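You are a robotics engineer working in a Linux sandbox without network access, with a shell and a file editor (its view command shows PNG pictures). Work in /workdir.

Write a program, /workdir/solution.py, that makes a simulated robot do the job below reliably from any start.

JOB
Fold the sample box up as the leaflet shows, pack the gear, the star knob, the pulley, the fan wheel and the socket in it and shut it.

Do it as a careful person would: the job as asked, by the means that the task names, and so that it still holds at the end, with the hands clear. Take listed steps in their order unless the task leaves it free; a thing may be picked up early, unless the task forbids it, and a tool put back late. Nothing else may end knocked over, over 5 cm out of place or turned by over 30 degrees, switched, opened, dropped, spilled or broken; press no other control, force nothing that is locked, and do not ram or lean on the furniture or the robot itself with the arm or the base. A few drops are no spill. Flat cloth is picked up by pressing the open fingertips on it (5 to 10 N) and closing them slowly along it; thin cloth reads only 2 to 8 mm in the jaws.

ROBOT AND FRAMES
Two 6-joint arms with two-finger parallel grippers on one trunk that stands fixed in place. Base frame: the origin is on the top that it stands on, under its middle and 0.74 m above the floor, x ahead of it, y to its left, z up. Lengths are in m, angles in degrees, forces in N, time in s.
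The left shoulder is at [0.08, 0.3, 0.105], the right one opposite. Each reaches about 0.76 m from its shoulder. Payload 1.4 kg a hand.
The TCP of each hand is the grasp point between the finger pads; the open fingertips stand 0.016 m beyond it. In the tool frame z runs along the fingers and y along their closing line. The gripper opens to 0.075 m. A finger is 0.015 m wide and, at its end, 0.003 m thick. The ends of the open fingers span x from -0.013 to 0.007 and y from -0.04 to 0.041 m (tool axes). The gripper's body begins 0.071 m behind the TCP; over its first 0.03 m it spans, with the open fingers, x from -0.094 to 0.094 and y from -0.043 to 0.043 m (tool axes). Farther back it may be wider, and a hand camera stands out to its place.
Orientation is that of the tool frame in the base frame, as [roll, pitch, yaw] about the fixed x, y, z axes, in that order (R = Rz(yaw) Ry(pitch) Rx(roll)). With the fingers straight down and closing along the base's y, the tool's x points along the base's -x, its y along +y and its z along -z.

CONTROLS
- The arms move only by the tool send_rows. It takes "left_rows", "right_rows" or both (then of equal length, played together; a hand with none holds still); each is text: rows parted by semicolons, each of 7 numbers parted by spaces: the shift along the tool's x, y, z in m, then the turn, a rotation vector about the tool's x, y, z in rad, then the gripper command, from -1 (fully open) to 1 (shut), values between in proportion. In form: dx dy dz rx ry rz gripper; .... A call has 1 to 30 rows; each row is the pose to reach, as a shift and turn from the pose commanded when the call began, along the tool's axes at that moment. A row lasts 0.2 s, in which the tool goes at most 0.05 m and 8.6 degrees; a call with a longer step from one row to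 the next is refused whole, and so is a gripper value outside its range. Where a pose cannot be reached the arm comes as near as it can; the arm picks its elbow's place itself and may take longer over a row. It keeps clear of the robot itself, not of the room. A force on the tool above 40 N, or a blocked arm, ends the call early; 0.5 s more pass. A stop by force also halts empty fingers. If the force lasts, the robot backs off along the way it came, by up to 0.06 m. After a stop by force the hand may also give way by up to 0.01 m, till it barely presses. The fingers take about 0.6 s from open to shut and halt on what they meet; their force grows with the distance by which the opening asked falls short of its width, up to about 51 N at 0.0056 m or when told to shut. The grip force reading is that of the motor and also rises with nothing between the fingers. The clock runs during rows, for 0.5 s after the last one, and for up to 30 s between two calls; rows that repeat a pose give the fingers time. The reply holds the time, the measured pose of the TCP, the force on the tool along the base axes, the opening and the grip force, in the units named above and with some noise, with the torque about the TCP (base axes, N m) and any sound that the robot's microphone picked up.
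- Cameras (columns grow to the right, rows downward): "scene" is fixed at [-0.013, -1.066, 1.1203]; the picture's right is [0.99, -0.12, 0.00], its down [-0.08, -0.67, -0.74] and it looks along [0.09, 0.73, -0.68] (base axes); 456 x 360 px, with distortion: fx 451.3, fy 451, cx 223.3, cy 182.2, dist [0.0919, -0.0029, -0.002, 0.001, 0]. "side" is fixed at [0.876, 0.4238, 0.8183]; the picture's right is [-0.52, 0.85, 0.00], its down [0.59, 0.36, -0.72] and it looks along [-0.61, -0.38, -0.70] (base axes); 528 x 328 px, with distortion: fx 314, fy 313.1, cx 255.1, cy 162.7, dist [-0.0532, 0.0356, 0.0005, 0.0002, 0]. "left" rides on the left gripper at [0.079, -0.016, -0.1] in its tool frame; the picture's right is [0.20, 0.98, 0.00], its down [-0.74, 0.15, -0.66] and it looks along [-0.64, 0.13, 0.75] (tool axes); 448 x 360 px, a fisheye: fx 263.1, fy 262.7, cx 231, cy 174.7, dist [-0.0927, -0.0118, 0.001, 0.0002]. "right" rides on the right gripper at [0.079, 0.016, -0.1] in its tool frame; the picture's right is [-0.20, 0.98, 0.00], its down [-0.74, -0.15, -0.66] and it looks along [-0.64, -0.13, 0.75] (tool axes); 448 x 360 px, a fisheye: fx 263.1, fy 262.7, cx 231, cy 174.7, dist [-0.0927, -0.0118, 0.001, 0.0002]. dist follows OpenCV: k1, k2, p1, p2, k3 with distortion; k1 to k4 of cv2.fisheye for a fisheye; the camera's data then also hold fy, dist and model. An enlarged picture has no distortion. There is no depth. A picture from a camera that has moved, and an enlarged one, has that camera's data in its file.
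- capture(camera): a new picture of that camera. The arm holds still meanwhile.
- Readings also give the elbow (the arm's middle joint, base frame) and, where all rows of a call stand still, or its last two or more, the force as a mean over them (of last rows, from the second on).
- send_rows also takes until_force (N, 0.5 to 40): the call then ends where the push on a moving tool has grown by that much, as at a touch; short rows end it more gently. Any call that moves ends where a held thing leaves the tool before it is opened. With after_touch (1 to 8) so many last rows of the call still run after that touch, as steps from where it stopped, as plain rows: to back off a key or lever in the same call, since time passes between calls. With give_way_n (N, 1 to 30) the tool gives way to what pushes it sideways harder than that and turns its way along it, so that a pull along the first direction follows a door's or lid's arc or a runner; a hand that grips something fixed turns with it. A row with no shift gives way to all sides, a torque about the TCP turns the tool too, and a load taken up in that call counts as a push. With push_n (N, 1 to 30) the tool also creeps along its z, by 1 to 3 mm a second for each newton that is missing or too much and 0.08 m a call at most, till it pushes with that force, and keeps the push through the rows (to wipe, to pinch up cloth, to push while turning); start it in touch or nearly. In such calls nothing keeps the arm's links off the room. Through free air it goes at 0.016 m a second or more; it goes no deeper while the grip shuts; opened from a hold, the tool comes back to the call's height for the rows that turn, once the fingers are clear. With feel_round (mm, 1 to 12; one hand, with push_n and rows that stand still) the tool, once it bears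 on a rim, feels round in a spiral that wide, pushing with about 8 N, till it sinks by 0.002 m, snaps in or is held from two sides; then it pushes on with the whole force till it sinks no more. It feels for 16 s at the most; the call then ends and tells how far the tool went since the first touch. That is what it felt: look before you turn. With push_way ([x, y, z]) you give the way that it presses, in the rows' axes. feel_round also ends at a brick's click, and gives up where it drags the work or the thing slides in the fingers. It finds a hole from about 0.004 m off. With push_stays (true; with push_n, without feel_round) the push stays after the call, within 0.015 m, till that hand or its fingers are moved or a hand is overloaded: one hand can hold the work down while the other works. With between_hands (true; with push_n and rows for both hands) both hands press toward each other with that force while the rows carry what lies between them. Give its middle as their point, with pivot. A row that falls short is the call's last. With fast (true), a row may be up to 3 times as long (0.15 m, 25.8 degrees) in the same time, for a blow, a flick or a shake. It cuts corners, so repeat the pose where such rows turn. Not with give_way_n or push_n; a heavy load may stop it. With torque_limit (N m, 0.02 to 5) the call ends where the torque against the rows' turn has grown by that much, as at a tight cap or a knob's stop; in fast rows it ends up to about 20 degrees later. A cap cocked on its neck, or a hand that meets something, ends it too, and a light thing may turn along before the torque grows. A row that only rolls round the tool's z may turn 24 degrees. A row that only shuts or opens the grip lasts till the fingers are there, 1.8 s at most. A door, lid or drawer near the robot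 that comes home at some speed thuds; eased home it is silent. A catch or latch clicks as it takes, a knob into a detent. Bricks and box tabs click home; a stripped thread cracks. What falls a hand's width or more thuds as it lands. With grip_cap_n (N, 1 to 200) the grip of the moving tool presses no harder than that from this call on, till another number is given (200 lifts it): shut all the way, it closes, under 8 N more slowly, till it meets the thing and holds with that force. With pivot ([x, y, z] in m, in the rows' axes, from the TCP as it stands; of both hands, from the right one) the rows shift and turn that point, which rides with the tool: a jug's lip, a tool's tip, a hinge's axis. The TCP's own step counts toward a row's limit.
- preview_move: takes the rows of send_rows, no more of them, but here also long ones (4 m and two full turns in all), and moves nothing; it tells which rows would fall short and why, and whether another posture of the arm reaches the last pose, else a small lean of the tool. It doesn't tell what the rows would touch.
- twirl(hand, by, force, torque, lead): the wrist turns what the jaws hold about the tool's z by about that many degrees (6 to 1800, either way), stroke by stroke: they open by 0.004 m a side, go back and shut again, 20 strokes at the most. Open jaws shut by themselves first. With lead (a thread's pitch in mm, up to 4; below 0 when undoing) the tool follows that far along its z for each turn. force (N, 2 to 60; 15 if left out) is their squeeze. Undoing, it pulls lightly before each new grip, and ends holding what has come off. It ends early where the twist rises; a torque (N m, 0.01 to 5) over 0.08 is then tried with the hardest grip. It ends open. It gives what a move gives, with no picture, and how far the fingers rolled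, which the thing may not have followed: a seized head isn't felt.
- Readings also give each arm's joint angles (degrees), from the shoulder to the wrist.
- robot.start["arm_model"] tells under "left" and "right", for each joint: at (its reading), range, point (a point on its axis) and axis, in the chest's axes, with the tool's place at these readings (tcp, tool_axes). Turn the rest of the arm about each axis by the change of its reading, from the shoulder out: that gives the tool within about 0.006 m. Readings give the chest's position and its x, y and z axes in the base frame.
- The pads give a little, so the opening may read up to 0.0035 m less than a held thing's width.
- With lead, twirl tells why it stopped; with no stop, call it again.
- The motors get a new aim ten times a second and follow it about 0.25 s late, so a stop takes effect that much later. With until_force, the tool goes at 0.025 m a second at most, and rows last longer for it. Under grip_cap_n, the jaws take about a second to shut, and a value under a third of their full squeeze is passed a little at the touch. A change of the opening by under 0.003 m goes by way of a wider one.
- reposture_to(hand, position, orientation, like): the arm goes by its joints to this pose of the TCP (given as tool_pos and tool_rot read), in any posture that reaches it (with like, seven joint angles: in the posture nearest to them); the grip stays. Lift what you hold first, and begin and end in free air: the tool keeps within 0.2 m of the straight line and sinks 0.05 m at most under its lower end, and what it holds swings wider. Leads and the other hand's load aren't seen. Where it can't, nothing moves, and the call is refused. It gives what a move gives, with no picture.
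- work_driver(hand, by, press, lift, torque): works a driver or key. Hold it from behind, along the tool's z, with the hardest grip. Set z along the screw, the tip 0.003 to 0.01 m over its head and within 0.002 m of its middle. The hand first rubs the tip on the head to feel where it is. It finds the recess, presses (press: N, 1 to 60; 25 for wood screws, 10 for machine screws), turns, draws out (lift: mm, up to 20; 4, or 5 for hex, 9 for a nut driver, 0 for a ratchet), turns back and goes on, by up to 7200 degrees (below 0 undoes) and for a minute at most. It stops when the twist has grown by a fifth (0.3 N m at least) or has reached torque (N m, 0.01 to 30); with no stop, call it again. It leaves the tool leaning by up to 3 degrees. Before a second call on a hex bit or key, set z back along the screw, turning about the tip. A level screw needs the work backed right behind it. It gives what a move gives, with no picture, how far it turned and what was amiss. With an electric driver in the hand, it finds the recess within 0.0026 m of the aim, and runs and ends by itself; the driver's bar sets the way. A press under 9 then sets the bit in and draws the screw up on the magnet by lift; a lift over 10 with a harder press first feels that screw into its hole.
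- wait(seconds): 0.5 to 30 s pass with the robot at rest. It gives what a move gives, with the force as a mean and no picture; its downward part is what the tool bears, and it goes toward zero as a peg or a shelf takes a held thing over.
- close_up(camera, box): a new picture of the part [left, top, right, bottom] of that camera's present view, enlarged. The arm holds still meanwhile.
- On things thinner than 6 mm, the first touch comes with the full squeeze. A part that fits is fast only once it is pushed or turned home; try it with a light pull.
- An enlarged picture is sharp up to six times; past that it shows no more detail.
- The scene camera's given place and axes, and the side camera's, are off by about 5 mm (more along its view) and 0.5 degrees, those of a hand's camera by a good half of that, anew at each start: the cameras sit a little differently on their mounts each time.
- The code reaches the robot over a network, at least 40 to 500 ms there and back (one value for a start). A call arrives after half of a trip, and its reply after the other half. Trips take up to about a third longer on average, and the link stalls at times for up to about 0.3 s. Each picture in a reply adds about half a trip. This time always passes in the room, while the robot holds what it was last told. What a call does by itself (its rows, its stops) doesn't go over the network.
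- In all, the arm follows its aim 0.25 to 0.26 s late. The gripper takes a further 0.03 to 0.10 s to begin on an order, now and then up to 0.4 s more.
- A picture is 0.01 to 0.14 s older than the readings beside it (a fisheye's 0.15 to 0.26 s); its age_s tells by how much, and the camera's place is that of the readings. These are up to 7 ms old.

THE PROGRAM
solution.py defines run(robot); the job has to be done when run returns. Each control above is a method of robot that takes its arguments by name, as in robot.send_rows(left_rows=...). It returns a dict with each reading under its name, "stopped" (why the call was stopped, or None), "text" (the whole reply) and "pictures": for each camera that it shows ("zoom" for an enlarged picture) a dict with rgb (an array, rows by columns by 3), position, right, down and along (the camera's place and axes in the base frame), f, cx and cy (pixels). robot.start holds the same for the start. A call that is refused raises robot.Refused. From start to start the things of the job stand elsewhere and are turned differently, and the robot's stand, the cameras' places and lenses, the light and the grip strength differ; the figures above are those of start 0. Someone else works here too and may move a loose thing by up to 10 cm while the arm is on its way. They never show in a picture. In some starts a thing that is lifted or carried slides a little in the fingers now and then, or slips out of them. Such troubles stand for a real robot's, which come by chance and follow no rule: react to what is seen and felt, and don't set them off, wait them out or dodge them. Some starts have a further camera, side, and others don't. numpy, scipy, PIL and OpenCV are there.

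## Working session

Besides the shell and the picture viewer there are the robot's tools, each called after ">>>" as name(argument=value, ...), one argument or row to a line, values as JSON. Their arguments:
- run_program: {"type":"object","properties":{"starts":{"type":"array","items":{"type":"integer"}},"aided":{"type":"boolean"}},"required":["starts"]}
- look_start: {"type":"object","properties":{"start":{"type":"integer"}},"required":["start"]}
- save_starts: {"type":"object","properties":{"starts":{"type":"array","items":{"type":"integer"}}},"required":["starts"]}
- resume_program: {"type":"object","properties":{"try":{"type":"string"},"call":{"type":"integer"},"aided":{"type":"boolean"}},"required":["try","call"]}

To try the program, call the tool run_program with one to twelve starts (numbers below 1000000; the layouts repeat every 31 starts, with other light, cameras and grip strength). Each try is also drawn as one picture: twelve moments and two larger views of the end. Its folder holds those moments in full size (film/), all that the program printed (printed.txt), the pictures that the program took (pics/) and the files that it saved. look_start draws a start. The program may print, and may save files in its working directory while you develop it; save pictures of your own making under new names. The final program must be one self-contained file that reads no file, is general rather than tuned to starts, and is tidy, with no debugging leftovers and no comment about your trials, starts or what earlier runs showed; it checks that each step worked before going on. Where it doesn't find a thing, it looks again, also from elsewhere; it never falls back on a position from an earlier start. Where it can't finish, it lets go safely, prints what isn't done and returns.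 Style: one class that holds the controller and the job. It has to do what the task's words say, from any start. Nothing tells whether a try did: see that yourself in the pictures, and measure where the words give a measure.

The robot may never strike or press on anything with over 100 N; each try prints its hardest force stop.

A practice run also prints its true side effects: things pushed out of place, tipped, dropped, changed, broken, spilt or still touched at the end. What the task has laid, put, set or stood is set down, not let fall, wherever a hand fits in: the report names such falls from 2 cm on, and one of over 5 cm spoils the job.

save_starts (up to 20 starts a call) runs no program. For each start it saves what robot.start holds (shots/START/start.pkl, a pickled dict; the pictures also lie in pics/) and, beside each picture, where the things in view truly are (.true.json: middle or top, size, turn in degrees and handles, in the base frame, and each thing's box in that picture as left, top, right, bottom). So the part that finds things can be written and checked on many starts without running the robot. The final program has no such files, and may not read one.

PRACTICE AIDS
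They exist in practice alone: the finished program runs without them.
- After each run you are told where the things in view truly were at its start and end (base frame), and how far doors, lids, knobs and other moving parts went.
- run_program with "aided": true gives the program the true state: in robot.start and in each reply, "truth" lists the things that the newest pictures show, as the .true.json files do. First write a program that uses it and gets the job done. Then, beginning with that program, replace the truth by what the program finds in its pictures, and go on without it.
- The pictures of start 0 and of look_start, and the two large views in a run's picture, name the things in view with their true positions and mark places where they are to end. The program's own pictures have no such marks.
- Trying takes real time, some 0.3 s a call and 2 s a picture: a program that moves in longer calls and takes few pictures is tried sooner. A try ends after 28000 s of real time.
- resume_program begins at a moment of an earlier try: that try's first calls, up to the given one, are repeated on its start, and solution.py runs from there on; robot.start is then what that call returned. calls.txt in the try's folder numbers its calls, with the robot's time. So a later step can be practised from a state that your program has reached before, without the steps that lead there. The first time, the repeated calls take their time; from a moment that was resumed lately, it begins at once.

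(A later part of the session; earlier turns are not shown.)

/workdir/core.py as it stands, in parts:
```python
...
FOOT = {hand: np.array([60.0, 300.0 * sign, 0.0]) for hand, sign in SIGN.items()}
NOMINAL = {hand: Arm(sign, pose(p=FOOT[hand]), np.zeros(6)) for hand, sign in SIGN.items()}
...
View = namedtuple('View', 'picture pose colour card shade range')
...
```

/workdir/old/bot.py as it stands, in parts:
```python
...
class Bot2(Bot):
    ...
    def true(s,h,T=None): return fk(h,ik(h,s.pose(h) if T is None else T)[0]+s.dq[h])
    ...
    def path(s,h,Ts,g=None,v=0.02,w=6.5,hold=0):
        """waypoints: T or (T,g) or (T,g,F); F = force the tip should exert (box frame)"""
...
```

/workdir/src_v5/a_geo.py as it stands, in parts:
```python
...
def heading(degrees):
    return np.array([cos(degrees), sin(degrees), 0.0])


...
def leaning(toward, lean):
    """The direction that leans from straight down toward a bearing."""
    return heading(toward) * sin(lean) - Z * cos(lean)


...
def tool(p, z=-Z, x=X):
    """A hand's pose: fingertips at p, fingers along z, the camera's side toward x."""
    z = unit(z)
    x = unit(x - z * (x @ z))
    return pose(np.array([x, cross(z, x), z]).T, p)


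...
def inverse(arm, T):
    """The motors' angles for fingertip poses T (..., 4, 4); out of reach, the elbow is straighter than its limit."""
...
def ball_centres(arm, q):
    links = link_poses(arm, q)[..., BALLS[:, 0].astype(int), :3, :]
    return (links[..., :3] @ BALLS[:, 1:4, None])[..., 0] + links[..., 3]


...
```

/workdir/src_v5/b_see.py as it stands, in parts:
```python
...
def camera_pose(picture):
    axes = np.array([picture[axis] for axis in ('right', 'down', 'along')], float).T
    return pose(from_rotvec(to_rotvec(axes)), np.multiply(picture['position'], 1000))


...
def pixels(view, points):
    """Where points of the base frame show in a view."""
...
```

```bash
cd /workdir; cat src/f_pack.py src/g_job.py; cat devbot.py ed.py mk.sh
```

```text
    # ------------------------------------------------------------ packing

    def support(self, point):
        """The height of what lies under a point."""
        if np.abs(apply(inv(self.box), point)[:2]).max() < 80:
            return CARD
        return BOARD_HEIGHT * (cv2.pointPolygonTest(self.board, tuple(map(float, point[:2])), True) > 0)

    def spot_part(self, name, views, middle, radius):
        """Notes where a part is, if it shows within a radius."""
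        part, clear = find_part(views, name, middle, radius, max(1.5, radius / 90))
        if clear > (0.15 if name == 'gear' else 0.3):
            middle = np.r_[part.place[:2], self.support(part.place)]
            self.parts[name] = find_part(views, name, middle, 20, 1.5)[0]
            return True
        return False

    def seek_part(self, name):
        """Looks for a part where it was last seen, then on the board and all over the table, from ever more places."""
        last, board = self.parts[name].place, np.r_[self.board.mean(0), BOARD_HEIGHT]
        for middle in (last, board, self.box[:3, 3], (board + self.box[:3, 3]) / 2):
            if self.spot_part(name, [self.look_at(middle)], middle, 160):
                return
        self.with_both(self.park)
        if not self.spot_part(name, [self.shoot(camera) for camera in self.fixed], np.array([250, 150, 0]), 400):
            raise Trouble(f'the {name} was not found')

    def packed(self, name):
        x, y, _ = apply(inv(self.box), self.parts[name].place)
        return abs(x) < 56 and -41 < y < 46

    def pack(self, name):
        """Takes a part from where it lies and sets it down at its spot in the box."""
        def lying():
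            part = self.parts[name]
            return apply(inv(self.box), part.place), part.yaw - bearing(self.box[:, 0])

        def over(point, turn, lean, height, width):
            return Way(tool(point + (2.5 + 6 * sin(lean) + height) * Z, leaning(turn + 180, lean), heading(turn)), width)

        (place, yaw), spot = lying(), np.array([*SPOTS[name], CARD])
        turns = yaw + np.arange(0, 360, 90 if name == 'socket' else 20)
        scene, leans = [self.obstacles([name])], (0, 12, 24, 36)
        picks = self.rate([Option(abs(lean - 12) / 80, hand, [over(place, turn, lean, h, 66) for h in (58, 0)], (turn, lean))
                           for hand, turn, lean in product(HANDS, turns, leans)], scene)
        puts = self.rate([Option(0, hand, [over(spot, turn, lean, h, 48) for h in (58, 0)], (turn, lean))
                          for hand, turn, lean in product(HANDS, range(0, 360, 15), leans)], scene)
        pairs = []
        for pick, put in product(picks, puts):
            swing, tilt = np.abs((np.subtract(pick.option.choice, put.option.choice) + 180) % 360 - 180)
            if pick.option.hand == put.option.hand and tilt < 15:
                pairs.append((min(pick.merit, put.merit + 0.4) + put.merit / 4 - swing / 900 - tilt / 30, pick.option, put.option))
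        if not pairs:
            raise Trouble('no posture was found for the arm')
        merit, pick, put = max(pairs, key=lambda pair: pair[0])
        yield Plan(merit, pick, None, {})
        hand, (turn, lean), planned = pick.hand, pick.choice, self.parts[name].place
        if not self.spot_part(name, [self.shoot(hand)], planned, 30) or np.linalg.norm(self.parts[name].place - planned) > 15:
            self.seek_part(name)
            raise Trouble(f'the {name} has been moved')
        place, now = lying()
        turn += ((now - yaw + 90) % 180 - 90) * (name == 'socket')
        self.follow(hand, [over(place, turn, lean, height, 66) for height in (35, 6, 0)], speed=12)
        self.grip(hand, 0, CARRY_GRIP, dwell=4)
        self.note('picked', hand)
        self.load = name
        self.follow(hand, [over(place, turn, lean, 58, 0)], dwell=0)
        self.check_load(hand)
        self.clear_away(OTHER[hand], put)
        self.approach(hand, put.ways[0]._replace(width=0))
        self.check_load(hand)
        self.follow(hand, [over(spot, *put.choice, height + 20 * abs(sin(lean - put.choice[1])), 0) for height in (8, 0.5)], speed=10)
        self.parts[name], self.load, width = Part(apply(self.box, spot), 0), None, self.width(hand) + 11
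        self.note('put', hand)
        self.grip(hand, width, CARRY_GRIP)
        self.follow(hand, [over(spot, *put.choice, height, width) for height in (20, 65)])
        if not self.spot_part(name, [self.shoot(hand)], self.parts[name].place, 30):
            self.seek_part(name)

    def check_load(self, hand):
        if self.width(hand) < 20:
            raise Trouble(f'the {self.load} is not in the hand')

    # ------------------------------------------------------------ the job

    def inside(self, box, x=0, y=0):
        """How far a point of the box is from the table's edge; below 0 it overhangs."""
        return self.edge - self.outward @ apply(box, (x, y, 0))

    def overhanging(self, y, places):
        """Those places along the box's front at which a finger has room under the card, from y outward."""
        return [x for x in places if max(self.inside(self.box, x + side, y) for side in (-8, 8)) < 9]

    def edge_stations(self, depth):
        """Poses in which the box overhangs from a depth before its middle on: first square to the table's edge, then askew."""
        along, stations = cross(Z, self.outward), []
        for skew, x in ((0, 0), (-55, 0), (55, 0), (-45, 0), (45, 0), (-60, 45), (60, 45), (-75, 45), (75, 45)):
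            middle = self.outward * (self.edge - depth * cos(skew) - (x - 8) * abs(sin(skew))) + along * (along @ WORK_MIDDLE)
            stations += [flat_pose(*(middle + along * shift)[:2], bearing(along) + skew) for shift in sorted(range(-150, 151, 30), key=abs)]
        return stations

    def table_stations(self, yaws):
        """Poses with the tray on the table."""
        shifts = sorted(product(range(-60, 61, 30), range(-90, 31, 30)), key=np.linalg.norm)
        stations = [flat_pose(*(WORK_MIDDLE[:2] + (10, -15) + shift), yaw) for shift, yaw in product(shifts, yaws)]
        return [box for box in stations if self.inside(box) > 68]

    def board_gap(self, goal):
        """How near the card comes to the board on its way to a pose."""
        poses = panel_poses({**self.folds, 'floor': 0.0})
        dots = np.vstack([apply(poses[name], DOTS[name][::3]) for name in PANELS])
        points = np.vstack([apply(blend(self.box, goal, t), dots[dots[:, 2] < 35]) for t in (0.25, 0.5, 0.75, 1)])[:, :2]
        outward = unit(self.board + np.roll(self.board, 1, 0) - 2 * self.board.mean(0))
        return (points @ outward.T - (self.board * outward).sum(1)).max(1).min()

    def rehearse(self, station, tasks):
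        """How many of the tasks could be done at a station, and the least merit of the plans for that."""
        trial, merits, count = copy(self), [1.0], 0
        trial.folds, trial.holder = dict(self.folds), None
        try:
            if station is not self.box:
                merits.append(self.board_gap(station) / 15)
                if min(merits) > 0:
                    merits.append(next(trial.slide(station)).merit + 0.2)
                trial.box, trial.folds['floor'], trial.parts = station, 0.0, self.parts_with_box_at(station)
            for task in tasks:
                while min(merits) > 0 and not task.done(trial):
                    plan = next(task.step(trial))
                    merits.append(plan.merit + 0.3)
                    if plan.result.items() <= trial.folds.items():
                        break
                    trial.folds.update(plan.result)
                count += min(merits) > 0
        except Trouble:
            pass
        return count, min(merit for merit in merits if merit > 0)

    def parts_with_box_at(self, box):
        return {name: part._replace(place=apply(box @ inv(self.box), part.place)) if self.packed(name) else part
                for name, part in self.parts.items()}

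    def best_station(self, stations, tasks):
        best, best_score = None, (0, np.inf)
        for rank, station in enumerate(stations):
            if best_score > (len(tasks), max(0.4, 0.6 - rank / 25)):
                break
            score = self.rehearse(station, tasks)
            self.note(f'station {station[:2, 3]} {bearing(station[:, 0]):.0f} does {score[0]} merit {score[1]:.2f}')
            if score > best_score:
                best, best_score = station, score
        if best is None:
            raise Trouble('no place was found to work at')
        return best

    def perform(self, step):
        """Does one step and looks at what came of it, also when it is cut short."""
        plan = next(step)
        self.take_up(plan)
        before = {name: self.folds[name] for name in plan.result}
        others = [{**before, **mishap} for mishap in plan.mishaps] or [
            {name: angle * most / max(plan.result.values()) for name, angle in plan.result.items()} for most in range(0, 112, 3)]
        try:
            next(step, None)
        except Trouble:
            self.back_off()
            self.look([before] + others)
            raise
        self.folds.update(plan.result)
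        self.look([] if self.locked >= set(plan.result) else [plan.result, before] + others)

    def work_through(self, tasks, stations=lambda: [], suits=lambda: True):
        """Does tasks in turn, each till it is seen to be done, first moving the box to where they can be done."""
        settled = False
        for k, task in enumerate(tasks):
            for attempt in range(7):
                if task.done(self):
                    break
                self.whim = 0.06 * max(0, attempt - 1)
                try:
                    if not (settled and suits()) and stations():
                        station = self.best_station(([self.box] if suits() else []) + stations(), tasks[k:])
                        if station is not self.box:
                            self.perform(self.slide(station))
                        settled = True
                    if suits():
                        self.perform(task.step(self))
                except Trouble as trouble:
                    print(f'{task.what}: {trouble}')
                    settled = False
                    self.back_off()
                    self.with_both(self.park)
            if not task.done(self):
                raise Trouble(f'could not {task.what}')
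            self.mark(task.what)

    def stages(self):
        """The job in the leaflet's order: tasks, the stations to do them at, and whether the box's pose suits them."""
        def lift(name):
            return Task(f'lift the {name}', lambda job: job.prise(name), lambda job: job.folds[name] >= LIFTED)

        def fold(name, top, seconds, least):
            return Task(f'fold the {name}', lambda job: job.stand_up(name, top, seconds), lambda job: job.folds[name] >= least)

        def ear(name, top, least):
            return Task(f'fold the {name}', lambda job: job.fold_ear(name, top), lambda job: job.folds[name] >= least)

        def pack(name):
            return Task(f'pack the {name}', lambda job: job.pack(name), lambda job: job.packed(name))

        def at_edge(depth, leeway):
            ends = [self.inside(self.box, x, -depth) for x in (-45, 45)]
            return min(ends) < leeway and max(ends) > -leeway and self.outward @ self.box[:3, 1] < 0

        def on_table():
            return self.folds['floor'] < 5 and self.inside(self.box) > 55

        near, far = sorted(('left side', 'right side'), key=lambda name: np.linalg.norm(apply(self.box, PANELS[name].hinge)))
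        wings = ('left lid wing', 'right lid wing')
        front = [ear('right front ear', 135, 64), ear('left front ear', 135, 64),
                 Task('crease the inner wall', BoxPacker.crease_front, lambda job: job.folds['wall top'] > 35),
                 Task('raise the front wall', BoxPacker.raise_front, lambda job: job.folds['front wall'] > 32),
                 Task('roll the inner wall home', BoxPacker.roll_front, lambda job: 'inner wall' in job.locked)]
        back = Task('fold the back wall', BoxPacker.fold_back, lambda job: job.folds['back wall'] > 25)
        shut = Task('shut the lid', BoxPacker.shut_lid, lambda job: job.folds['back wall'] + job.folds['lid'] > 172 and job.folds['lid flap'] > 75)
        return [([fold(far, 147, 12, 78)],),
                ([fold(near, 147, 12, 78)], lambda: self.edge_stations(101)),
                (front, lambda: self.edge_stations(101), lambda: at_edge(101, 7)),
                ([ear('left back ear', 145, 72), ear('right back ear', 145, 72), back] + [lift(name) for name in (*wings, 'lid flap')]
                 + [fold(name, 162, 3, 84) for name in wings] + [fold('lid flap', 102, 1, 42)],
                 lambda: self.edge_stations(12), lambda: self.folds['floor'] > 25 or at_edge(15, 20)),
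                ([pack(name) for name in SPOTS], lambda: self.table_stations((0, 40, 80, 180, 140)), on_table),
                ([shut], lambda: self.table_stations((0, -15, 15, 180)), on_table)]

    def do_job(self):
        try:
            self.survey()
            for stage in self.stages():
                self.work_through(*stage)
        except Trouble as trouble:
            print(f'Not finished: {trouble}.')
        self.back_off()
        self.with_both(self.park)


def run(robot):
    BoxPacker(robot).do_job()
import os
os.environ.setdefault('OMP_NUM_THREADS','1');os.environ.setdefault('OPENBLAS_NUM_THREADS','1')
import sys,pickle,time,json,traceback
sys.path.insert(0,'/workdir')
from core import *
import core
cv2.setNumThreads(1)
np.set_printoptions(formatter={'float_kind':lambda v:'%.0f'%v if abs(v)>=20 else '%.1f'%v},linewidth=200)
def short(n): return ''.join(w[0] for w in n.split())
def slim(r): return {k:v for k,v in r.items() if k not in('pictures','truth','text','arm_model')}
def true_box(T,folds):
    "box pose (or None) and the folds that the truth T (dict by name) tells"
    T={k[11:]:t for k,t in T.items() if k.startswith('sample box')}
    ang={k:t['now'] for k,t in T.items() if 'now' in t}
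    if '' not in T: return None,ang
    f={**folds,**ang};tilt=T['']['tilt'] if T['']['tilt']>2 and f['back wall']>10 and T['']['centre'][2]>.005 else 0.
    P=panel_poses({**f,'floor':tilt});A=[apply(P['floor'],(0,0,1.5))[:2]];B=[T['']['centre'][:2]];y0=T['']['yaw'];ang['floor']=tilt
    if tilt>20 and f['lid']<5: ang['back wall']=tilt;ang['lid']=0.
    for k in('left side','right side','front wall','back wall'):
        if k in T: A.append(apply(P['floor'],PANELS[k].hinge)[:2]);B.append(T[k]['pivot'][:2])
    A=np.array(A);B=np.array(B)*1e3
    x=least_squares(lambda x:np.r_[((A@spin(2,np.radians(x[2]))[:2,:2].T+x[:2]-B)/.3).ravel(),(x[2]-y0)/.3],[*B[0],y0]).x
    if T['']['tilt']>1 and not tilt: ang['TILT']=T['']['tilt']
    return flat_pose(*x),ang
def errs(box,folds,tb,ang,least=3):
    o=''
    if tb is not None: D=inv(tb)@box;o='box %s %.1f '%(D[:2,3],bearing(D[:,0]))
    return o+' '.join('%s%+d'%(short(k),folds[k]-v) for k,v in ang.items() if k in folds and abs(folds[k]-v)>least)
class Stop(Exception): pass
class Dev(BoxPacker):
    cheat=False;quiet=True;notepics=True;until=None;tmax=1e9
    def __init__(s,robot,prev=None,n=None):
        s.n=0;s.log=[];s.looks=[];s.truth={};s.fresh={};s.seen={};s.t0=time.time();s.c0=time.process_time()
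        if prev:
            s.robot=robot;L=pickle.load(open(f'/workdir/runs/{prev}/log.pkl','rb'));s.restore([l for l in L['calls'] if l['n']==n][0]['state']);s.n=n
            for h in HANDS:
                A=s.arms[h];q=inverse(A,s.aim[h].pose);T=forward(A,inverse(NOMINAL[h],s.commanded[h]))
                if apart(forward(A,q+give(A,q,s.aim[h].force)),T)[0]>2: s.aim[h]=Way(T,s.reading[h+'_width']*1e3);print('aim reset',h)
        else:
            BoxPacker.__init__(s,robot);s.seen={t['name']:t for t in robot.start.get('truth') or []}
            s.log.append(dict(n=0,control='start',r=slim(robot.start),truth=robot.start.get('truth'),pics={c:{k:v for k,v in p.items() if k!='rgb'} for c,p in robot.start['pictures'].items()}))
    def state(s):
        d={k:v for k,v in s.__dict__.items() if k not in('robot','log','looks','t0','c0','lenses','reading','fresh','seen','cheat','notepics','until','tmax')}
        return pickle.dumps(d|dict(reading=slim(s.reading),lenses={c:{**p,'rgb':p['rgb'].shape} for c,p in s.lenses.items()}))
    def restore(s,state):
        s.__dict__.update(pickle.loads(state));s.lenses={c:{**p,'rgb':np.broadcast_to(np.uint8(0),p['rgb'])} for c,p in s.lenses.items()}
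    def snap(s):
        if s.log: s.log[-1]['state']=s.state()
    def call(s,control,**a):
        if s.log and 'state' not in s.log[-1]: s.snap()
        if s.reading['time']>s.tmax: raise Stop
        r=BoxPacker.call(s,control,**a);s.n+=1
        s.fresh={t['name']:t for t in r.get('truth') or []}
        if control in('capture','close_up'): s.seen.update(s.fresh)
        s.log.append(dict(n=s.n,control=control,camera=a.get('camera'),r=slim(s.reading),truth=r.get('truth') if control in('capture','close_up') else None,pics={c:{k:v for k,v in p.items() if k!='rgb'} for c,p in (r.get('pictures') or {}).items()}))
        for t in r['text'].split('\n'):
            if not t.startswith(('left_','right_','time','chest','left joints','right joints','stops so far')) and t.strip() and (control in('send_rows','wait') or 'command' in t or 'heard' in t or 'force' in t): print('  >>',s.n,t[:160])
        return r
    def save(s): s.snap();pickle.dump(dict(calls=s.log,looks=s.looks),open('log.pkl','wb'));print('end n %d t %.0f real %.0f cpu %.0f'%(s.n,s.reading['time'],time.time()-s.t0,time.process_time()-s.c0))
    def mark(s,t):
        s.last=t;s.snap();print('== MARK',s.n,t,'t=%.0f cpu=%.0f'%(s.reading['time'],time.process_time()-s.c0))
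        if t==s.until: raise Stop
    def changes(s,T):
        tb,ang=true_box(T,{**s.folds,**s.truth});ch={k:v for k,v in ang.items() if abs(v-s.truth.get(k,0))>1.5};s.truth.update(ch);o=''
        if tb is not None and s.box is not None:
            D=inv(s.box)@tb
            if apart(D,np.eye(4))[0]>2.5 or apart(D,np.eye(4))[1]>1.5: o='moved %s %.0f '%(D[:2,3],bearing(D[:,0]))
        return tb,ang,o+' '.join('%s=%d'%(short(k),v) for k,v in sorted(ch.items()))
    def look(s,*a,**k):
        rec=dict(n=s.n,state=s.state(),a=a,k=k);s.looks.append(rec);s.seen={};before=s.box;c=time.process_time();fail=None
        try:
            if s.cheat: s.share=s.understand(s.box_views(),a[0] if a else ())
            else: BoxPacker.look(s,*a,**k)
        except Trouble as e: fail=e
        now,s.box=s.box,before;tb,ang,o=s.changes(s.seen);s.box=now;rec.update(last=s.n,box=tb,folds=ang)
        print(s.n,'look',o,'| err',errs(s.box,s.folds,tb,ang),'share %.2f cpu %.1f'%(getattr(s,'share',0),time.process_time()-c))
        if s.cheat:
            if tb is not None: s.box=tb
            s.folds.update({k:v for k,v in ang.items() if k in PANELS})
        if fail: raise fail
    def understand(s,*a,**k):
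        s.share=BoxPacker.understand(s,*a,**k);return s.share
    def survey(s):
        BoxPacker.survey(s);tb,ang,_=s.changes(s.seen);T=s.seen
        print('survey',errs(s.box,s.folds,tb,ang),'edge %.0f %.0f'%(bearing(s.outward),s.edge),'at',s.box[:2,3],'%.0f'%bearing(s.box[:,0]),s.fixed)
        print('  offsets',*((np.degrees(s.arms[h].offsets),s.arms[h].foot[:3,3]-FOOT[h]) for h in HANDS))
        if 'sample board' in T: print('  board',s.board.mean(0)-np.array(T['sample board']['centre'][:2])*1e3,s.part_errs())
        s.mark('survey')
    def part_errs(s,names=None):
        return ' '.join('%s %s'%(short(k),p.place[:2]-np.array(s.seen[k]['centre'][:2])*1e3)+(' yaw %.0f'%((p.yaw-s.seen[k]['yaw']+90)%180-90) if k=='socket' else '') for k,p in s.parts.items() if k in s.seen and (not names or k in names))
    def spot_part(s,name,views,middle,radius):
        r=BoxPacker.spot_part(s,name,views,middle,radius);t=s.seen.get(name)
        print(s.n,'spot',name,r,s.part_errs([name]),t and ('in box %s z %s tilt %s'%(apply(inv(s.box),np.array(t['centre'])*1e3)[:2],t['foot_top_z'],t['tilt'])));return r
    def note(s,txt,hand=None,pic=True):
        o=''
        if hand:
            T=s.tip(hand);o='%s at %s lag %s F %s w %.1f '%(hand[0],T[:3,3],s.aimed(hand).pose[:3,3]-T[:3,3],np.array(s.reading[hand+'_ft_force'])@s.box[:3,:3],s.width(hand))
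            if pic and s.notepics:
                c=s.fixed[-1];p=s.lenses[c];size=np.array(p['rgb'].shape[1::-1]);uv=pixels(View(p,s.mounts[c],*[None]*4),s.corners())
                half=size/2*np.clip(((np.ptp(uv,axis=0)+14)/size).max(),1/6,1);mid=np.clip((uv.min(0)+uv.max(0))/2,half,size-half)
                s.call('close_up',camera=c,box=[int(round(n)) for n in(*mid-half,*mid+half)]);o+=s.changes(s.fresh)[2]
        print(s.n,txt,o)
    def take_up(s,plan):
        w,h=plan.work,plan.hold
        print('  plan %s m%.2f: %s %s'%(' '.join(map(short,plan.result)),plan.merit,w.hand[0],w.choice),'| %s %s %s'%(h.hand[0],h.choice,h.ways[1].pose[:2,3]) if h else '')
        BoxPacker.take_up(s,plan)
        if s.holder: print('  holder',s.holder[0],'z %.1f'%s.tip(s.holder)[2,3],'lean %.0f'%np.degrees(np.arccos(-s.tip(s.holder)[2,2])),'F',np.array(s.reading[s.holder+'_ft_force']))
    def go(s,first=0):
        out=sys.stdout
        if s.quiet: sys.stdout=open('dev.txt','w',buffering=1)
        s.end='?'
        try:
            if s.board is None: s.survey()
            for stage in s.stages()[first:]: s.work_through(*stage)
            s.end='DONE';s.back_off()
            s.with_both(s.park)
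        except Stop: s.end='stopped'
        except Trouble as e: s.end='TROUBLE %s'%e
        except Exception as e: traceback.print_exc(file=sys.stdout);s.end='CRASH %r'%e
        finally: print(s.end);s.save();sys.stdout=out;print(s.end,'after',getattr(s,'last',None))
def why(s,options,scenes,n=6):
    out=[]
    for o in options:
        q=inverse(s.arms[o.hand],s.box@np.array([w.pose for w in o.ways]))
        sc=[s.comfort(o.hand,q[k:k+1],o.ways[k].width,scenes[min(k,len(scenes)-1)])[0] for k in range(len(q))];k=int(np.argmin(sc))
        b=ball_centres(s.arms[o.hand],q[k]);low=b[:,2]-RADII
        out.append((min(sc),o.hand,o.choice,'way',k,np.degrees(q[k]).round(),'post %.0f low %.0f hand %.0f'%((np.hypot(b[:,0],b[:,1])-RADII-np.where(low<120,55,30)).min(),low.min(),hand_gap((s.box@o.ways[k].pose)[None],o.ways[k].width,scenes[min(k,len(scenes)-1)])[0]),np.round(sc,1)))
    for x in sorted(out,key=lambda x:-x[0])[:n]: print('     ',*x[1:])
"edit helpers"
def sub(f,*pairs):
    f=f if '.' in f else __import__('glob').glob(f'/workdir/src/{f}_*.py')[0];s=open(f).read()
    for a,b in zip(pairs[::2],pairs[1::2]):
        assert s.count(a)>=1,(f,a)
        s=s.replace(a,b)
    open(f,'w').write(s)
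def cut(f,a,b,new):
    "replace from the text a up to (not including) the text b (None: the end)"
    f=f if '.' in f else __import__('glob').glob(f'/workdir/src/{f}_*.py')[0];s=open(f).read();i=s.index(a);j=s.index(b,i+1) if b else len(s)
    open(f,'w').write(s[:i]+new+s[j:])
cd /workdir; cat src/[a-z]_*.py > core.py
```

```bash
cd /workdir; cat src/b_see.py
```

```text
# ---------------------------------------------------------------- seeing

View = namedtuple('View', 'picture pose colour card shade range')
Part = namedtuple('Part', 'place yaw')
Edges = namedtuple('Edges', 'points across owner outer')

NAMES = list(PANELS)
PLAN_CORNER = np.array([-140, -180])


def blank_plan():
    """The flat blank, a pixel a millimetre, with each panel's number."""
    plan = np.full((490, 280), 255, np.uint8)
    for number, p in enumerate(PANELS.values()):
        cv2.fillPoly(plan, [np.int32(np.round(p.outline[:, :2] - PLAN_CORNER))], number)
    return plan


def blank_rims():
    """Points along the panels' edges in the flat blank: rows of place, outward direction and panel number."""
    rows = []
    for number, p in enumerate(PANELS.values()):
        for a, b in zip(p.outline, np.roll(p.outline, -1, 0)):
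            count = int(np.linalg.norm(b - a) / 6)
            rows += [(*(a + (b - a) * (k + 0.5) / count), *cross(unit(b - a), Z), number) for k in range(count)]
    return np.array(rows)


PLAN, RIMS = blank_plan(), blank_rims()
SWINGS = np.array([[other in family(name) and not (name == 'floor' and other in family('back wall')) for name in NAMES]
                   for other in NAMES])


def camera_pose(picture):
    axes = np.array([picture[axis] for axis in ('right', 'down', 'along')], float).T
    return pose(from_rotvec(to_rotvec(axes)), np.multiply(picture['position'], 1000))


def grey_of(rgb):
    """The logarithmic colour cast of a picture that is mostly grey."""
    logs = np.log(cv2.GaussianBlur(np.float32(rgb), (0, 0), 1) + 4).reshape(-1, 3)
    cast = logs - logs.mean(1, keepdims=True)
    return np.median(cast[(logs[:, 1] > np.median(logs[:, 1])) & (np.abs(cast[:, 0] - cast[:, 2]) < 0.4)], 0)


def ramp(values, low, high):
    return np.clip((values - low) / (high - low), 0, 1)


def make_view(picture, camera, grey, robot_balls):
    """A picture with its colours, its card-coloured parts and, for each pixel, how far one can see past the robot."""
    colour = np.log(cv2.GaussianBlur(np.float32(picture['rgb']), (0, 0), 0.8) + 4) - np.float32(grey)
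    warmth, redness = colour[..., 0] - colour[..., 2], colour[..., 0] - colour[..., 1]
    card = ramp(warmth, 0.13, 0.40) * ramp(redness - 0.6 * warmth, 0.12, 0.02) * ramp(redness, -0.05, 0.03)
    view = View(picture, camera, colour, card, colour[..., :2].mean(-1), np.zeros_like(card))
    view.range[4:-4, 4:-4] = np.inf
    rows, columns = np.indices(card.shape)
    view.range[np.hypot(columns - picture['cx'], rows - picture['cy']) > 0.9 * picture['f']] = 0
    distance = np.linalg.norm(robot_balls[:, :3] - camera[:3, 3], axis=1)
    for (u, v), far, radius in zip(pixels(view, robot_balls[:, :3]), distance, robot_balls[:, 3]):
        size = 1.08 * picture['f'] * radius / far
        if far > radius + 30:
            part = np.s_[max(0, int(v - size)):max(0, int(v + size) + 1), max(0, int(u - size)):max(0, int(u + size) + 1)]
            covered = np.hypot(columns[part] - u, rows[part] - v) < size
            view.range[part][covered] = np.minimum(view.range[part][covered], far - radius / 2)
    return view


def pixels(view, points):
    """Where points of the base frame show in a view."""
    lens = view.picture
    x, y, z = np.moveaxis(apply(inv(view.pose), points), -1, 0)
    k = lens.get('dist', np.zeros(5))
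    if lens.get('model') == 'fisheye':
        radius = np.hypot(x, y) + 1e-9
        angle = np.arctan2(radius, z)
        scale = angle * np.polyval([*k[::-1], 1], np.minimum(angle, 1.1) ** 2) / radius
        x, y = x * scale, y * scale
    else:
        x, y = x / np.maximum(z, 1), y / np.maximum(z, 1)
        square = np.minimum(x * x + y * y, 1.2)
        scale = np.polyval([k[4], k[1], k[0], 1], square) + 2 * (k[2] * y + k[3] * x)
        x, y = x * scale + k[3] * square, y * scale + k[2] * square
    return np.stack([lens['cx'] + lens['f'] * x, lens['cy'] + lens.get('fy', lens['f']) * y], -1)


def lookup(image, uv):
    """The image's values at pixel positions; NaN outside it."""
    return map_coordinates(image, [uv[..., 1], uv[..., 0]], order=1, cval=np.nan)


def in_sight(view, points):
    """Which points lie in the picture and are not hidden by the robot."""
    uv = pixels(view, points)
    return np.linalg.norm(points - view.pose[:3, 3], axis=-1) < map_coordinates(view.range, [uv[..., 1], uv[..., 0]], order=0)


def ground_grid(middle, radius, spacing, height=0.0):
    """A square of points on a level plane; the first index runs along x."""
    span = np.arange(-radius, radius, spacing)
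    return np.stack(np.meshgrid(middle[0] + span, middle[1] + span, [height], indexing='ij'), -1)[:, :, 0]


def seen(view, image, points):
    """An image's values at points of the base frame; NaN where they are out of sight."""
    return np.where(in_sight(view, points), lookup(image, pixels(view, points)), np.nan)


def card_depth(poses, eye, points):
    """How far behind each point its line of sight first meets the card; infinite if it doesn't."""
    eyes = np.einsum('kji,kj->ki', poses[:, :3, :3], eye - poses[:, :3, 3])[:, None]
    rays = unit(points - eye) @ poses[:, :3, :3]
    length = (CARD / 2 - eyes[..., 2]) / (rays[..., 2] + 1e-9)
    spots = eyes[..., :2] + length[..., None] * rays[..., :2] - PLAN_CORNER
    column, row = np.moveaxis(np.clip(spots + 0.5, 0, np.array(PLAN.shape[::-1]) - 1).astype(int), -1, 0)
    hit = (PLAN[row, column] == np.arange(len(poses))[:, None]) & (length > 0)
    return np.where(hit, length, np.inf).min(0) - np.linalg.norm(points - eye, axis=1)


def placed(box, folds):
    """All panels' poses in the base frame."""
    return box @ np.array(list(panel_poses(folds).values()))


def visible_edges(view, poses, names=NAMES):
    """The card's edges that a view should show: outer ones against the background, the others against card behind."""
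    rims = RIMS[np.isin(RIMS[:, 6], [NAMES.index(name) for name in names])]
    owner, eye = rims[:, 6].astype(int), view.pose[:3, 3]
    R = poses[owner, :3, :3]
    points, outward = (R @ rims[:, :3, None])[..., 0] + poses[owner, :3, 3], (R @ rims[:, 3:6, None])[..., 0]
    across = np.cross(unit(points - eye), np.cross(R[..., 2], outward))
    endwise = np.linalg.norm(across, axis=1) < 0.3
    across = unit(across) * np.where((across * outward).sum(1) < 0, -1, 1)[:, None]
    points = points + across * CARD / 2 * np.abs((across * R[..., 2]).sum(1, keepdims=True))
    behind = card_depth(poses, eye, points + 4 * across)
    keep = ~endwise & (behind > 9) & (card_depth(poses, eye, points - 2 * across) > -7) & in_sight(view, points)
    return Edges(points[keep], across[keep], owner[keep], np.isinf(behind[keep]))


def find_edges(view, edges, reach):
    """How far from where it is expected each edge shows, within reach, and how clearly (0 to 1)."""
    uv = pixels(view, edges.points)
    step = pixels(view, edges.points + edges.across) - uv
    spacing = max(0.5, 0.5 / np.median(np.linalg.norm(step, axis=1))) if len(uv) else 1
    offsets = np.arange(-int(reach / spacing) - 5, int(reach / spacing) + 6) * spacing
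    line = uv[:, None] + offsets[:, None] * step[:, None]
    card, shade = lookup(view.card, line), lookup(view.shade, line)
    inner = np.abs(shade[:, :-6] - shade[:, 6:]) / 0.5 * np.minimum(card[:, :-6], card[:, 6:])
    contrast = np.nan_to_num(np.where(edges.outer[:, None], card[:, :-6] - card[:, 6:], inner))
    contrast = (contrast[:, :-2] + 2 * contrast[:, 1:-1] + contrast[:, 2:]) / 4
    offsets = offsets[4:-4]
    peak = 1 + (np.minimum(contrast, 0.8 + contrast / 5) * (1 - 0.3 * np.abs(offsets) / offsets[-1]))[:, 1:-1].argmax(1)
    before, at, after = (contrast[np.arange(len(peak)), peak + k] for k in (-1, 0, 1))
    between = np.clip((after - before) / 2 / np.maximum(2 * at - before - after, 1e-3), -1, 1)
    return offsets[peak] + between * spacing, ramp(at, 0.15, 0.55)


def robust_step(jacobian, misses, weights, prior, pull, scale):
    """A least-squares step that heeds outliers little, and its information matrix."""
    step = np.zeros(len(prior))
    for _ in range(4):
        trust = weights / (1 + ((misses - jacobian @ step) / scale) ** 2) ** 2
        information = jacobian.T @ (jacobian * trust[:, None])
        step = np.linalg.solve(information + np.diag(prior ** -2.0), jacobian.T @ (trust * misses) + pull / prior ** 2)
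    return step, information


def blank_edges(view, blank):
    return visible_edges(view, placed(blank, FLAT))


def finger_edges(view, hand):
    """The outline of the open fingers, as the hand's own camera sees it."""
    points, across = [], []
    for side, (k, count) in product((1, -1), ((0, 8), (1, 3), (3, 8))):
        a, b = apply(hand, (FINGER_OUTLINE[k:k + 2] + OPEN / 2 * Y) * (1, side, 1))
        points.append(np.linspace(a, b, count + 2)[1:-1])
        across.append(side * unit(np.cross(b - a, points[-1] - view.pose[:3, 3])))
    return Edges(np.vstack(points), np.vstack(across), None, np.ones(len(np.vstack(points)), bool))


def fit_outline(view, edges_of, thing, reaches):
    """The pose in space at which a thing's outline fits a view, how sure that is, and how many of its points fit."""
    for reach in reaches:
        edges = edges_of(view, thing)
        misses, clear = find_edges(view, edges, reach)
        points, across = apply(inv(thing), edges.points), edges.across @ thing[:3, :3]
        step, information = robust_step(np.c_[across, np.cross(points, across)], misses, clear * edges.outer,
                                        np.repeat([30, 0.15], 3) / reach, np.zeros(6), max(0.8, reach / 3))
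        thing = thing @ nudge(step)
    return thing, information, (clear * edges.outer * (np.abs(misses) < 1.5)).sum()


def fit_box(views, box, folds, slack, reaches=(9, 6, 4, 3)):
    """The box's pose and folds that fit the views, each fold within about its slack, and the share of outline that fits."""
    folds, moved_by = dict(folds), np.zeros(3 + len(NAMES))
    prior = np.array([15, 15, 6] + [slack[name] for name in NAMES])
    for reach in reaches:
        poses = placed(box, folds)
        found = [(edges := visible_edges(view, poses)) + find_edges(view, edges, reach) for view in views]
        points, across, owner, outer, misses, clear = (np.concatenate(column) for column in zip(*found))
        hinges = np.array([apply(T, p.hinge) for T, p in zip(poses, PANELS.values())])
        axes = np.array([T[:3, :3] @ cross(p.out, Z) for T, p in zip(poses, PANELS.values())])
        swings = (np.cross(points[:, None] - hinges, across[:, None]) * axes).sum(-1) * SWINGS[owner]
        turns = np.radians(np.c_[np.cross(points - box[:3, 3], across)[:, 2], swings])
        step, _ = robust_step(np.c_[across[:, :2], turns], misses, clear * np.where(outer, 0.5, 0.15), prior, -moved_by,
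                              max(1.2, reach / 2.5))
        moved_by += step
        box = flat_pose(*(box[:2, 3] + step[:2]), bearing(box[:, 0]) + step[2])
        folds = {name: angle + change for (name, angle), change in zip(folds.items(), step[3:])}
        folds['back wall'] += step[3]
    return box, folds, (clear * (np.abs(misses) < 2.2))[outer].sum() / (outer.sum() + 10)


def evidence(views, box, folds, names):
    """How well the views bear out these panels' places: above 0 speaks for them."""
    poses, total = placed(box, folds), 0
    dots = np.vstack([apply(poses[NAMES.index(name)], DOTS[name][::2]) for name in names])
    for view in views:
        edges = visible_edges(view, poses, names)
        total += ((find_edges(view, edges, 1.5)[1] - 0.35) * np.where(edges.outer, 1, 0.6)).sum()
        total -= np.nansum(1 - seen(view, view.card, dots)) / 2
    return total


def likely_poses(views, folds, middle, radius, yaws):
    """Poses around a middle at which the box would cover the most card in the views, best first."""
    poses = panel_poses(folds)
    dots = np.vstack([apply(poses[name], DOTS[name][::6]) for name in PANELS])
    grid, count, scores = ground_grid(middle, radius + 400, 4), int(radius / 2), 0
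    for view in views:
        ground = np.nan_to_num(seen(view, view.card, grid) - 0.5)
        eye, sums = view.pose[:3, 3], []
        for yaw in yaws:
            points = apply(flat_pose(*middle[:2], yaw), dots)
            shadows = eye + (points - eye) * eye[2] / (eye[2] - points[:, 2:])
            cells = np.clip((shadows[:, :2] - middle[:2] + 402) / 4, 0, len(grid) - count).astype(int)
            sums.append(sum(ground[i:i + count, j:j + count] for i, j in cells))
        scores = scores + np.array(sums)
    peaks = np.argwhere(scores == maximum_filter(scores, (3, 7, 7)))
    return [flat_pose(middle[0] - radius + 4 * i, middle[1] - radius + 4 * j, yaws[k])
            for k, i, j in sorted(peaks, key=lambda peak: -scores[tuple(peak)])[:4]]


def find_blank(views):
    """The pose of the flat blank, from the view that shows it best."""
    fits = [fit_box([view], guess, FLAT, dict.fromkeys(PANELS, 0.1), (22, 16, 11, 7, 5, 3))
            for view, first in product(views, (0, 180))
            for guess in likely_poses([view], FLAT, (270, 0), 280, np.arange(first, first + 180, 4))[:3]]
    return max(fits, key=lambda fit: fit[2])[0]


def find_table_edge(views, box):
    """The outward direction of the table's edge in front of the box, and its distance from the robot."""
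    bearings, distances = bearing(-box[:, 1]) + np.arange(-50, 51), np.arange(80, 400, 2.0)
    grid = ground_grid(box[:3, 3], 450, 2)
    shades = [np.where(np.abs(seen(view, view.colour[..., 0] - view.colour[..., 2], grid)) < 0.22,
                       seen(view, view.shade, grid), np.nan) for view in views]
    scores = np.zeros((len(bearings), len(distances)))
    for row, angle in zip(scores, bearings):
        lines = distances[:, None, None] * heading(angle) + np.arange(-350, 350, 5)[:, None] * heading(angle + 90)
        i, j = np.moveaxis(np.clip(lines[..., :2] / 2 + 225.5, 0, 449).astype(int), -1, 0)
        for shade in shades:
            cut = shade[i, j]
            row[2:-2] += np.clip(np.nan_to_num(cut[:-4] - cut[4:]), -0.1, 0.25).sum(1)
    i, j = np.unravel_index(gaussian_filter(scores, (0.5, 1)).argmax(), scores.shape)
    return heading(bearings[i]), distances[j] + heading(bearings[i]) @ box[:3, 3]


def find_board(views):
    """The corners of the green board, or None."""
    grid = ground_grid((330, 100), 600, 3, BOARD_HEIGHT)
    greens = [seen(view, np.float32(view.colour[..., 1] - view.colour[..., ::2].max(-1) > 0.06)
                   * (view.colour[..., 1] - view.colour[..., 0] > 0.22), grid) for view in views]
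    green = cv2.morphologyEx(np.uint8(mean_of(greens) > 0.5), cv2.MORPH_OPEN, np.ones((3, 3)))
    count, labels, stats, _ = cv2.connectedComponentsWithStats(cv2.dilate(green, np.ones((9, 9))))
    if count < 2 or stats[1:, 4].max() < 1500:
        return None
    points = grid[(labels == 1 + stats[1:, 4].argmax()) & (green > 0)]
    return cv2.boxPoints(cv2.minAreaRect(np.float32(points[:, :2])))


def mean_of(images):
    """The mean of the images where they have values; 0 where none has."""
    return np.nansum(images, 0) / np.maximum(1, np.isfinite(images).sum(0))


def likeness(view, name):
    """An image that is higher by about 1 on a part than around it."""
    red, green, blue = np.moveaxis(view.colour, -1, 0)
    tint = np.ptp(view.colour, axis=-1)
    if name == 'gear':
        return 1.4 * view.shade - tint
    if name == 'star knob':
        return -0.7 * view.shade - 1.5 * tint
    if name == 'pulley':
        return ramp(red - green, 0.33, 0.45) * ramp(green - blue, 0.2, 0.3)
    if name == 'socket':
        return ramp(red - green, 0.4, 0.75) * ramp(green - blue, 0.35, 0.2)
    return ramp(blue - green, 0.15, 0.35)


def find_part(views, name, middle, radius, spacing):
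    """The likeliest place of a part near a middle (at its height), the bearing of its length, and how clearly it shows."""
    grid = ground_grid(middle, radius + 40, spacing, middle[2] + PART_HEIGHT * (0.7 if name == 'star knob' else 0.9))
    images, scores = [seen(view, likeness(view, name), grid) for view in views], []

    def patch_mean(image, size):
        disc = cv2.getStructuringElement(cv2.MORPH_ELLIPSE, (2 * round(size / spacing) + 1,) * 2).astype(np.float32)
        total, count = (cv2.filter2D(np.float32(part), -1, disc, borderType=cv2.BORDER_CONSTANT)
                        for part in (np.nan_to_num(image), np.isfinite(image)))
        return np.where(count > 0.8 * disc.sum(), total / np.maximum(count, 1), np.nan)

    for image in images:
        ring = [np.roll(patch_mean(image, 5), np.int32(np.round(30 / spacing * heading(a)[:2])), (0, 1)) for a in range(0, 360, 45)]
        ring = np.sort(np.nan_to_num(ring, nan=-np.inf), 0)
        scores.append(np.where(np.isfinite(ring[2]), patch_mean(image, 19) - ring[-2], np.nan))
    score = mean_of(scores) * (np.hypot(*np.moveaxis(grid - middle, -1, 0)[:2]) < radius)
    top = grid[np.unravel_index(score.argmax(), score.shape)]
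    near = np.linalg.norm(grid - top, axis=-1) < 29
    image = mean_of(images)[near]
    weights = ramp(image, *np.percentile(image, (25, 75)) + (0, 1e-6)) > 0.5
    points = grid[near][weights | ~weights.any()][:, :2]
    return Part(np.r_[points.mean(0), middle[2]], bearing(np.linalg.eigh(np.cov(points.T))[1][:, 1])), score.max()
```

```bash
cd /workdir; cat > /tmp/l.py <<'E'
import json,glob,numpy as np
for n in range(31):
    T={}
    for f in glob.glob(f'shots/{n}/pics/*.true.json'):
        d=json.load(open(f))
        d=d if isinstance(d,list) else d.get('things',d)
        for t in d: T[t['name']]=t
    o=[f"{k}:{np.round(np.array(t['centre'])*1000)} {np.round(np.array(t.get('size',[0]))*1000)}" for k,t in T.items() if 'centre' in t and not k.startswith('sample box ') and k not in('gear','star knob','pulley','fan wheel','socket')]
    print(n,len(glob.glob(f'shots/{n}/pics/*.png')),*o)
E
python3 /tmp/l.py; cat mock.py | head -120
```

```text
0 4 sample box:[187.  -6.   2.] [173. 153.   3.] sample board:[435. 304.   4.] [170. 250.   8.]
1 4 sample box:[224.  11.   2.] [173. 153.   3.] sample board:[424. 288.   4.] [170. 250.   8.]
2 4 sample box:[229.  63.   2.] [173. 153.   3.] sample board:[490. 237.   4.] [170. 250.   8.]
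3 4 sample box:[214.  42.   2.] [173. 153.   3.] sample board:[558. 271.   4.] [170. 250.   8.]
4 4 sample box:[271.  73.   2.] [173. 153.   3.] sample board:[516. 303.   4.] [170. 250.   8.]
5 4 sample box:[263.  68.   2.] [173. 153.   3.] sample board:[462. 310.   4.] [170. 250.   8.]
6 4 sample box:[257.  60.   2.] [173. 153.   3.] sample board:[528. 267.   4.] [170. 250.   8.]
7 4 sample box:[188.  28.   2.] [173. 153.   3.] sample board:[468. 209.   4.] [170. 250.   8.]
8 4 sample box:[253.  89.   2.] [173. 153.   3.] sample board:[456. 341.   4.] [170. 250.   8.]
9 4 sample box:[220.  27.   2.] [173. 153.   3.] sample board:[419. 296.   4.] [170. 250.   8.]
10 4 sample box:[250.  68.   2.] [173. 153.   3.] sample board:[398. 393.   4.] [170. 250.   8.]
11 4 sample box:[218.  56.   2.] [173. 153.   3.] sample board:[452. 375.   4.] [170. 250.   8.]
12 4 sample box:[217.  13.   2.] [173. 153.   3.] sample board:[368. 326.   4.] [170. 250.   8.]
13 4 sample box:[231.  62.   2.] [173. 153.   3.] sample board:[524. 302.   4.] [170. 250.   8.]
14 4 sample box:[248.  82.   2.] [173. 153.   3.] sample board:[409. 374.   4.] [170. 250.   8.]
15 4 sample box:[225.  61.   2.] [173. 153.   3.] sample board:[515. 281.   4.] [170. 250.   8.]
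16 4 sample box:[225.  17.   2.] [173. 153.   3.] sample board:[481. 205.   4.] [170. 250.   8.]
17 4 sample box:[254.  78.   2.] [173. 153.   3.] sample board:[459. 297.   4.] [170. 250.   8.]
18 4 sample box:[227.  26.   2.] [173. 153.   3.] sample board:[483. 347.   4.] [170. 250.   8.]
19 4 sample box:[284.  92.   2.] [173. 153.   3.] sample board:[405. 388.   4.] [170. 250.   8.]
20 4 sample box:[233.  62.   2.] [173. 153.   3.] sample board:[520. 309.   4.] [170. 250.   8.]
21 4 sample box:[252.  58.   2.] [173. 153.   3.] sample board:[486. 263.   4.] [170. 250.   8.]
22 4 sample box:[248.  58.   2.] [173. 153.   3.]
23 4 sample box:[194.  99.   2.] [173. 153.   3.] sample board:[219. 423.   4.] [170. 250.   8.]
24 4 sample box:[215.  21.   2.] [173. 153.   3.] sample board:[378. 305.   4.] [170. 250.   8.]
25 4 sample box:[265. 107.   2.] [173. 153.   3.] sample board:[462. 267.   4.] [170. 250.   8.]
26 4 sample box:[257.  74.   2.] [173. 153.   3.] sample board:[418. 350.   4.] [170. 250.   8.]
27 4 sample box:[213.  12.   2.] [173. 153.   3.] sample board:[421. 269.   4.] [170. 250.   8.]
28 4 sample box:[271.  62.   2.] [173. 153.   3.] sample board:[493. 288.   4.] [170. 250.   8.]
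29 4 sample box:[189.  -5.   2.] [173. 153.   3.] sample board:[457. 198.   4.] [170. 250.   8.]
30 4 sample box:[ 267. -172.    2.] [173. 153.   3.] sample board:[261. 193.   4.] [170. 250.   8.]
from devbot import *
from scipy.spatial.transform import Rotation as Ro
class Refused(Exception): pass
class Mock:
    Refused=Refused
    def __init__(s,start):
        s.start=pickle.load(open(f'/workdir/shots/{start}/start.pkl','rb'));s.r={k:v for k,v in s.start.items() if k.startswith(('left','right','time'))};s.r.update(stopped=None,text='',heard='click, click',left_grasp_force=10,right_grasp_force=10);s.calls=0
    def send_rows(s,**a):
        s.calls+=1
        for h in HANDS:
            if h+'_rows' not in a: continue
            T0=pose(Ro.from_euler('xyz',s.r[h+'_tool_rot'],degrees=True).as_matrix(),s.r[h+'_tool_pos']);P=np.eye(4);rows=[np.array(r.split(),float) for r in a[h+'_rows'].split(';')];assert len(rows)<=30
            for r in rows:
                T=nudge(r[:6]);d,w=apart(P,T);P=T
                if d>.05 or w>8.6: raise Refused(f'step {d} {w}')
            T=T0@T;s.r[h+'_tool_pos']=list(T[:3,3]);s.r[h+'_tool_rot']=list(Ro.from_matrix(T[:3,:3]).as_euler('xyz',degrees=True))
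            cap=s.__dict__[h]=a.get('grip_cap_n',s.__dict__.get(h,200))
            s.r[h+'_width']=(1-r[6])*.0375 if r[6]<1 else {11:.068,13:.068,25:.002,CARRY_GRIP:.038}.get(cap,0)
        s.r['time']+=.2*len(rows)+.8;return dict(s.r)
    def wait(s,seconds): s.r['time']+=seconds;return dict(s.r)
class MockDev(Dev):
    pics=0;quiet=False
    def look(s,*a,**k): MockDev.pics+=3
    def note(s,txt,hand=None):
        if txt.startswith('station'): print('   ',txt)
    def snap(s): pass
    def save(s): print('end t %.0f calls %d pics %d cpu %.0f'%(s.robot.r['time'],s.robot.calls,MockDev.pics,time.process_time()-s.c0))
    def shoot(s,*a): MockDev.pics+=1
    def spot_part(s,*a): return True
def truth0(start):
    tr={}
    for c in('scene','side','left','right'):
        f=f'/workdir/shots/{start}/pics/000_{c}.true.json'
        if os.path.exists(f): tr.update({t['name']:t for t in json.load(open(f))['things']})
    return tr
def setup(b,start):
    tr=truth0(start);b.box=true_box(tr,b.folds)[0]
    b.outward,b.edge={23:(heading(0),379.),30:(heading(0),475.)}.get(start,(heading(-45),325.))
    b.parts={k:Part(np.r_[np.array(t['centre'][:2])*1e3,8],t['yaw']) for k,t in tr.items() if k in SPOTS}
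    t=tr.get('sample board') or dict(centre=np.mean([tr[k]['centre'] for k in SPOTS if k!='socket']+[tr['socket']['centre']]*2,0),yaw=tr['gear']['yaw']);b.board=np.float32(apply(flat_pose(*np.array(t['centre'][:2])*1e3,t['yaw']),[(85,125,0),(-85,125,0),(-85,-125,0),(85,-125,0)])[:,:2])
if __name__=='__main__':
    for st in map(int,sys.argv[1:]):
        m=Mock(st);b=MockDev(m);setup(b,st);print('START',st,b.box[:2,3],'%.0f'%bearing(b.box[:,0]));MockDev.pics=0;b.go()
```

```bash
cd /workdir; cat > /tmp/m.py <<'E'
from devbot import *
ims=[]
for n in (0,13,23,30,7,20):
    st=pickle.load(open(f'shots/{n}/start.pkl','rb'));p=st['pictures']['scene'];im=cv2.resize(p['rgb'][...,::-1],None,fx=1.3,fy=1.3)
    v=View(p,camera_pose(p),*[None]*4)
    for az,col in((-15,(0,0,255)),(-55,(0,255,0))):
        T=tool(FOOT['right']+280*heading(az)+140*Z,leaning(az,20),-heading(az));q=inverse(NOMINAL['right'],T)
        B=ball_centres(NOMINAL['right'],q)
        for uv in pixels(v,B): cv2.circle(im,tuple(np.int32(uv*1.3)),2,col,-1)
        for uv in pixels(v,np.array([T[:3,3],T[:3,3]*(1,1,0)])): cv2.circle(im,tuple(np.int32(uv*1.3)),4,col,1)
    im=cv2.resize(im,(592,468));ims.append(im)
cv2.imwrite('/tmp/a.png',np.vstack([np.hstack(ims[:3]),np.hstack(ims[3:])]))
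E
python3 -c "import sys;sys.path.insert(0,'/workdir');exec(open('/tmp/m.py').read())"
```

```text
(no output)
```

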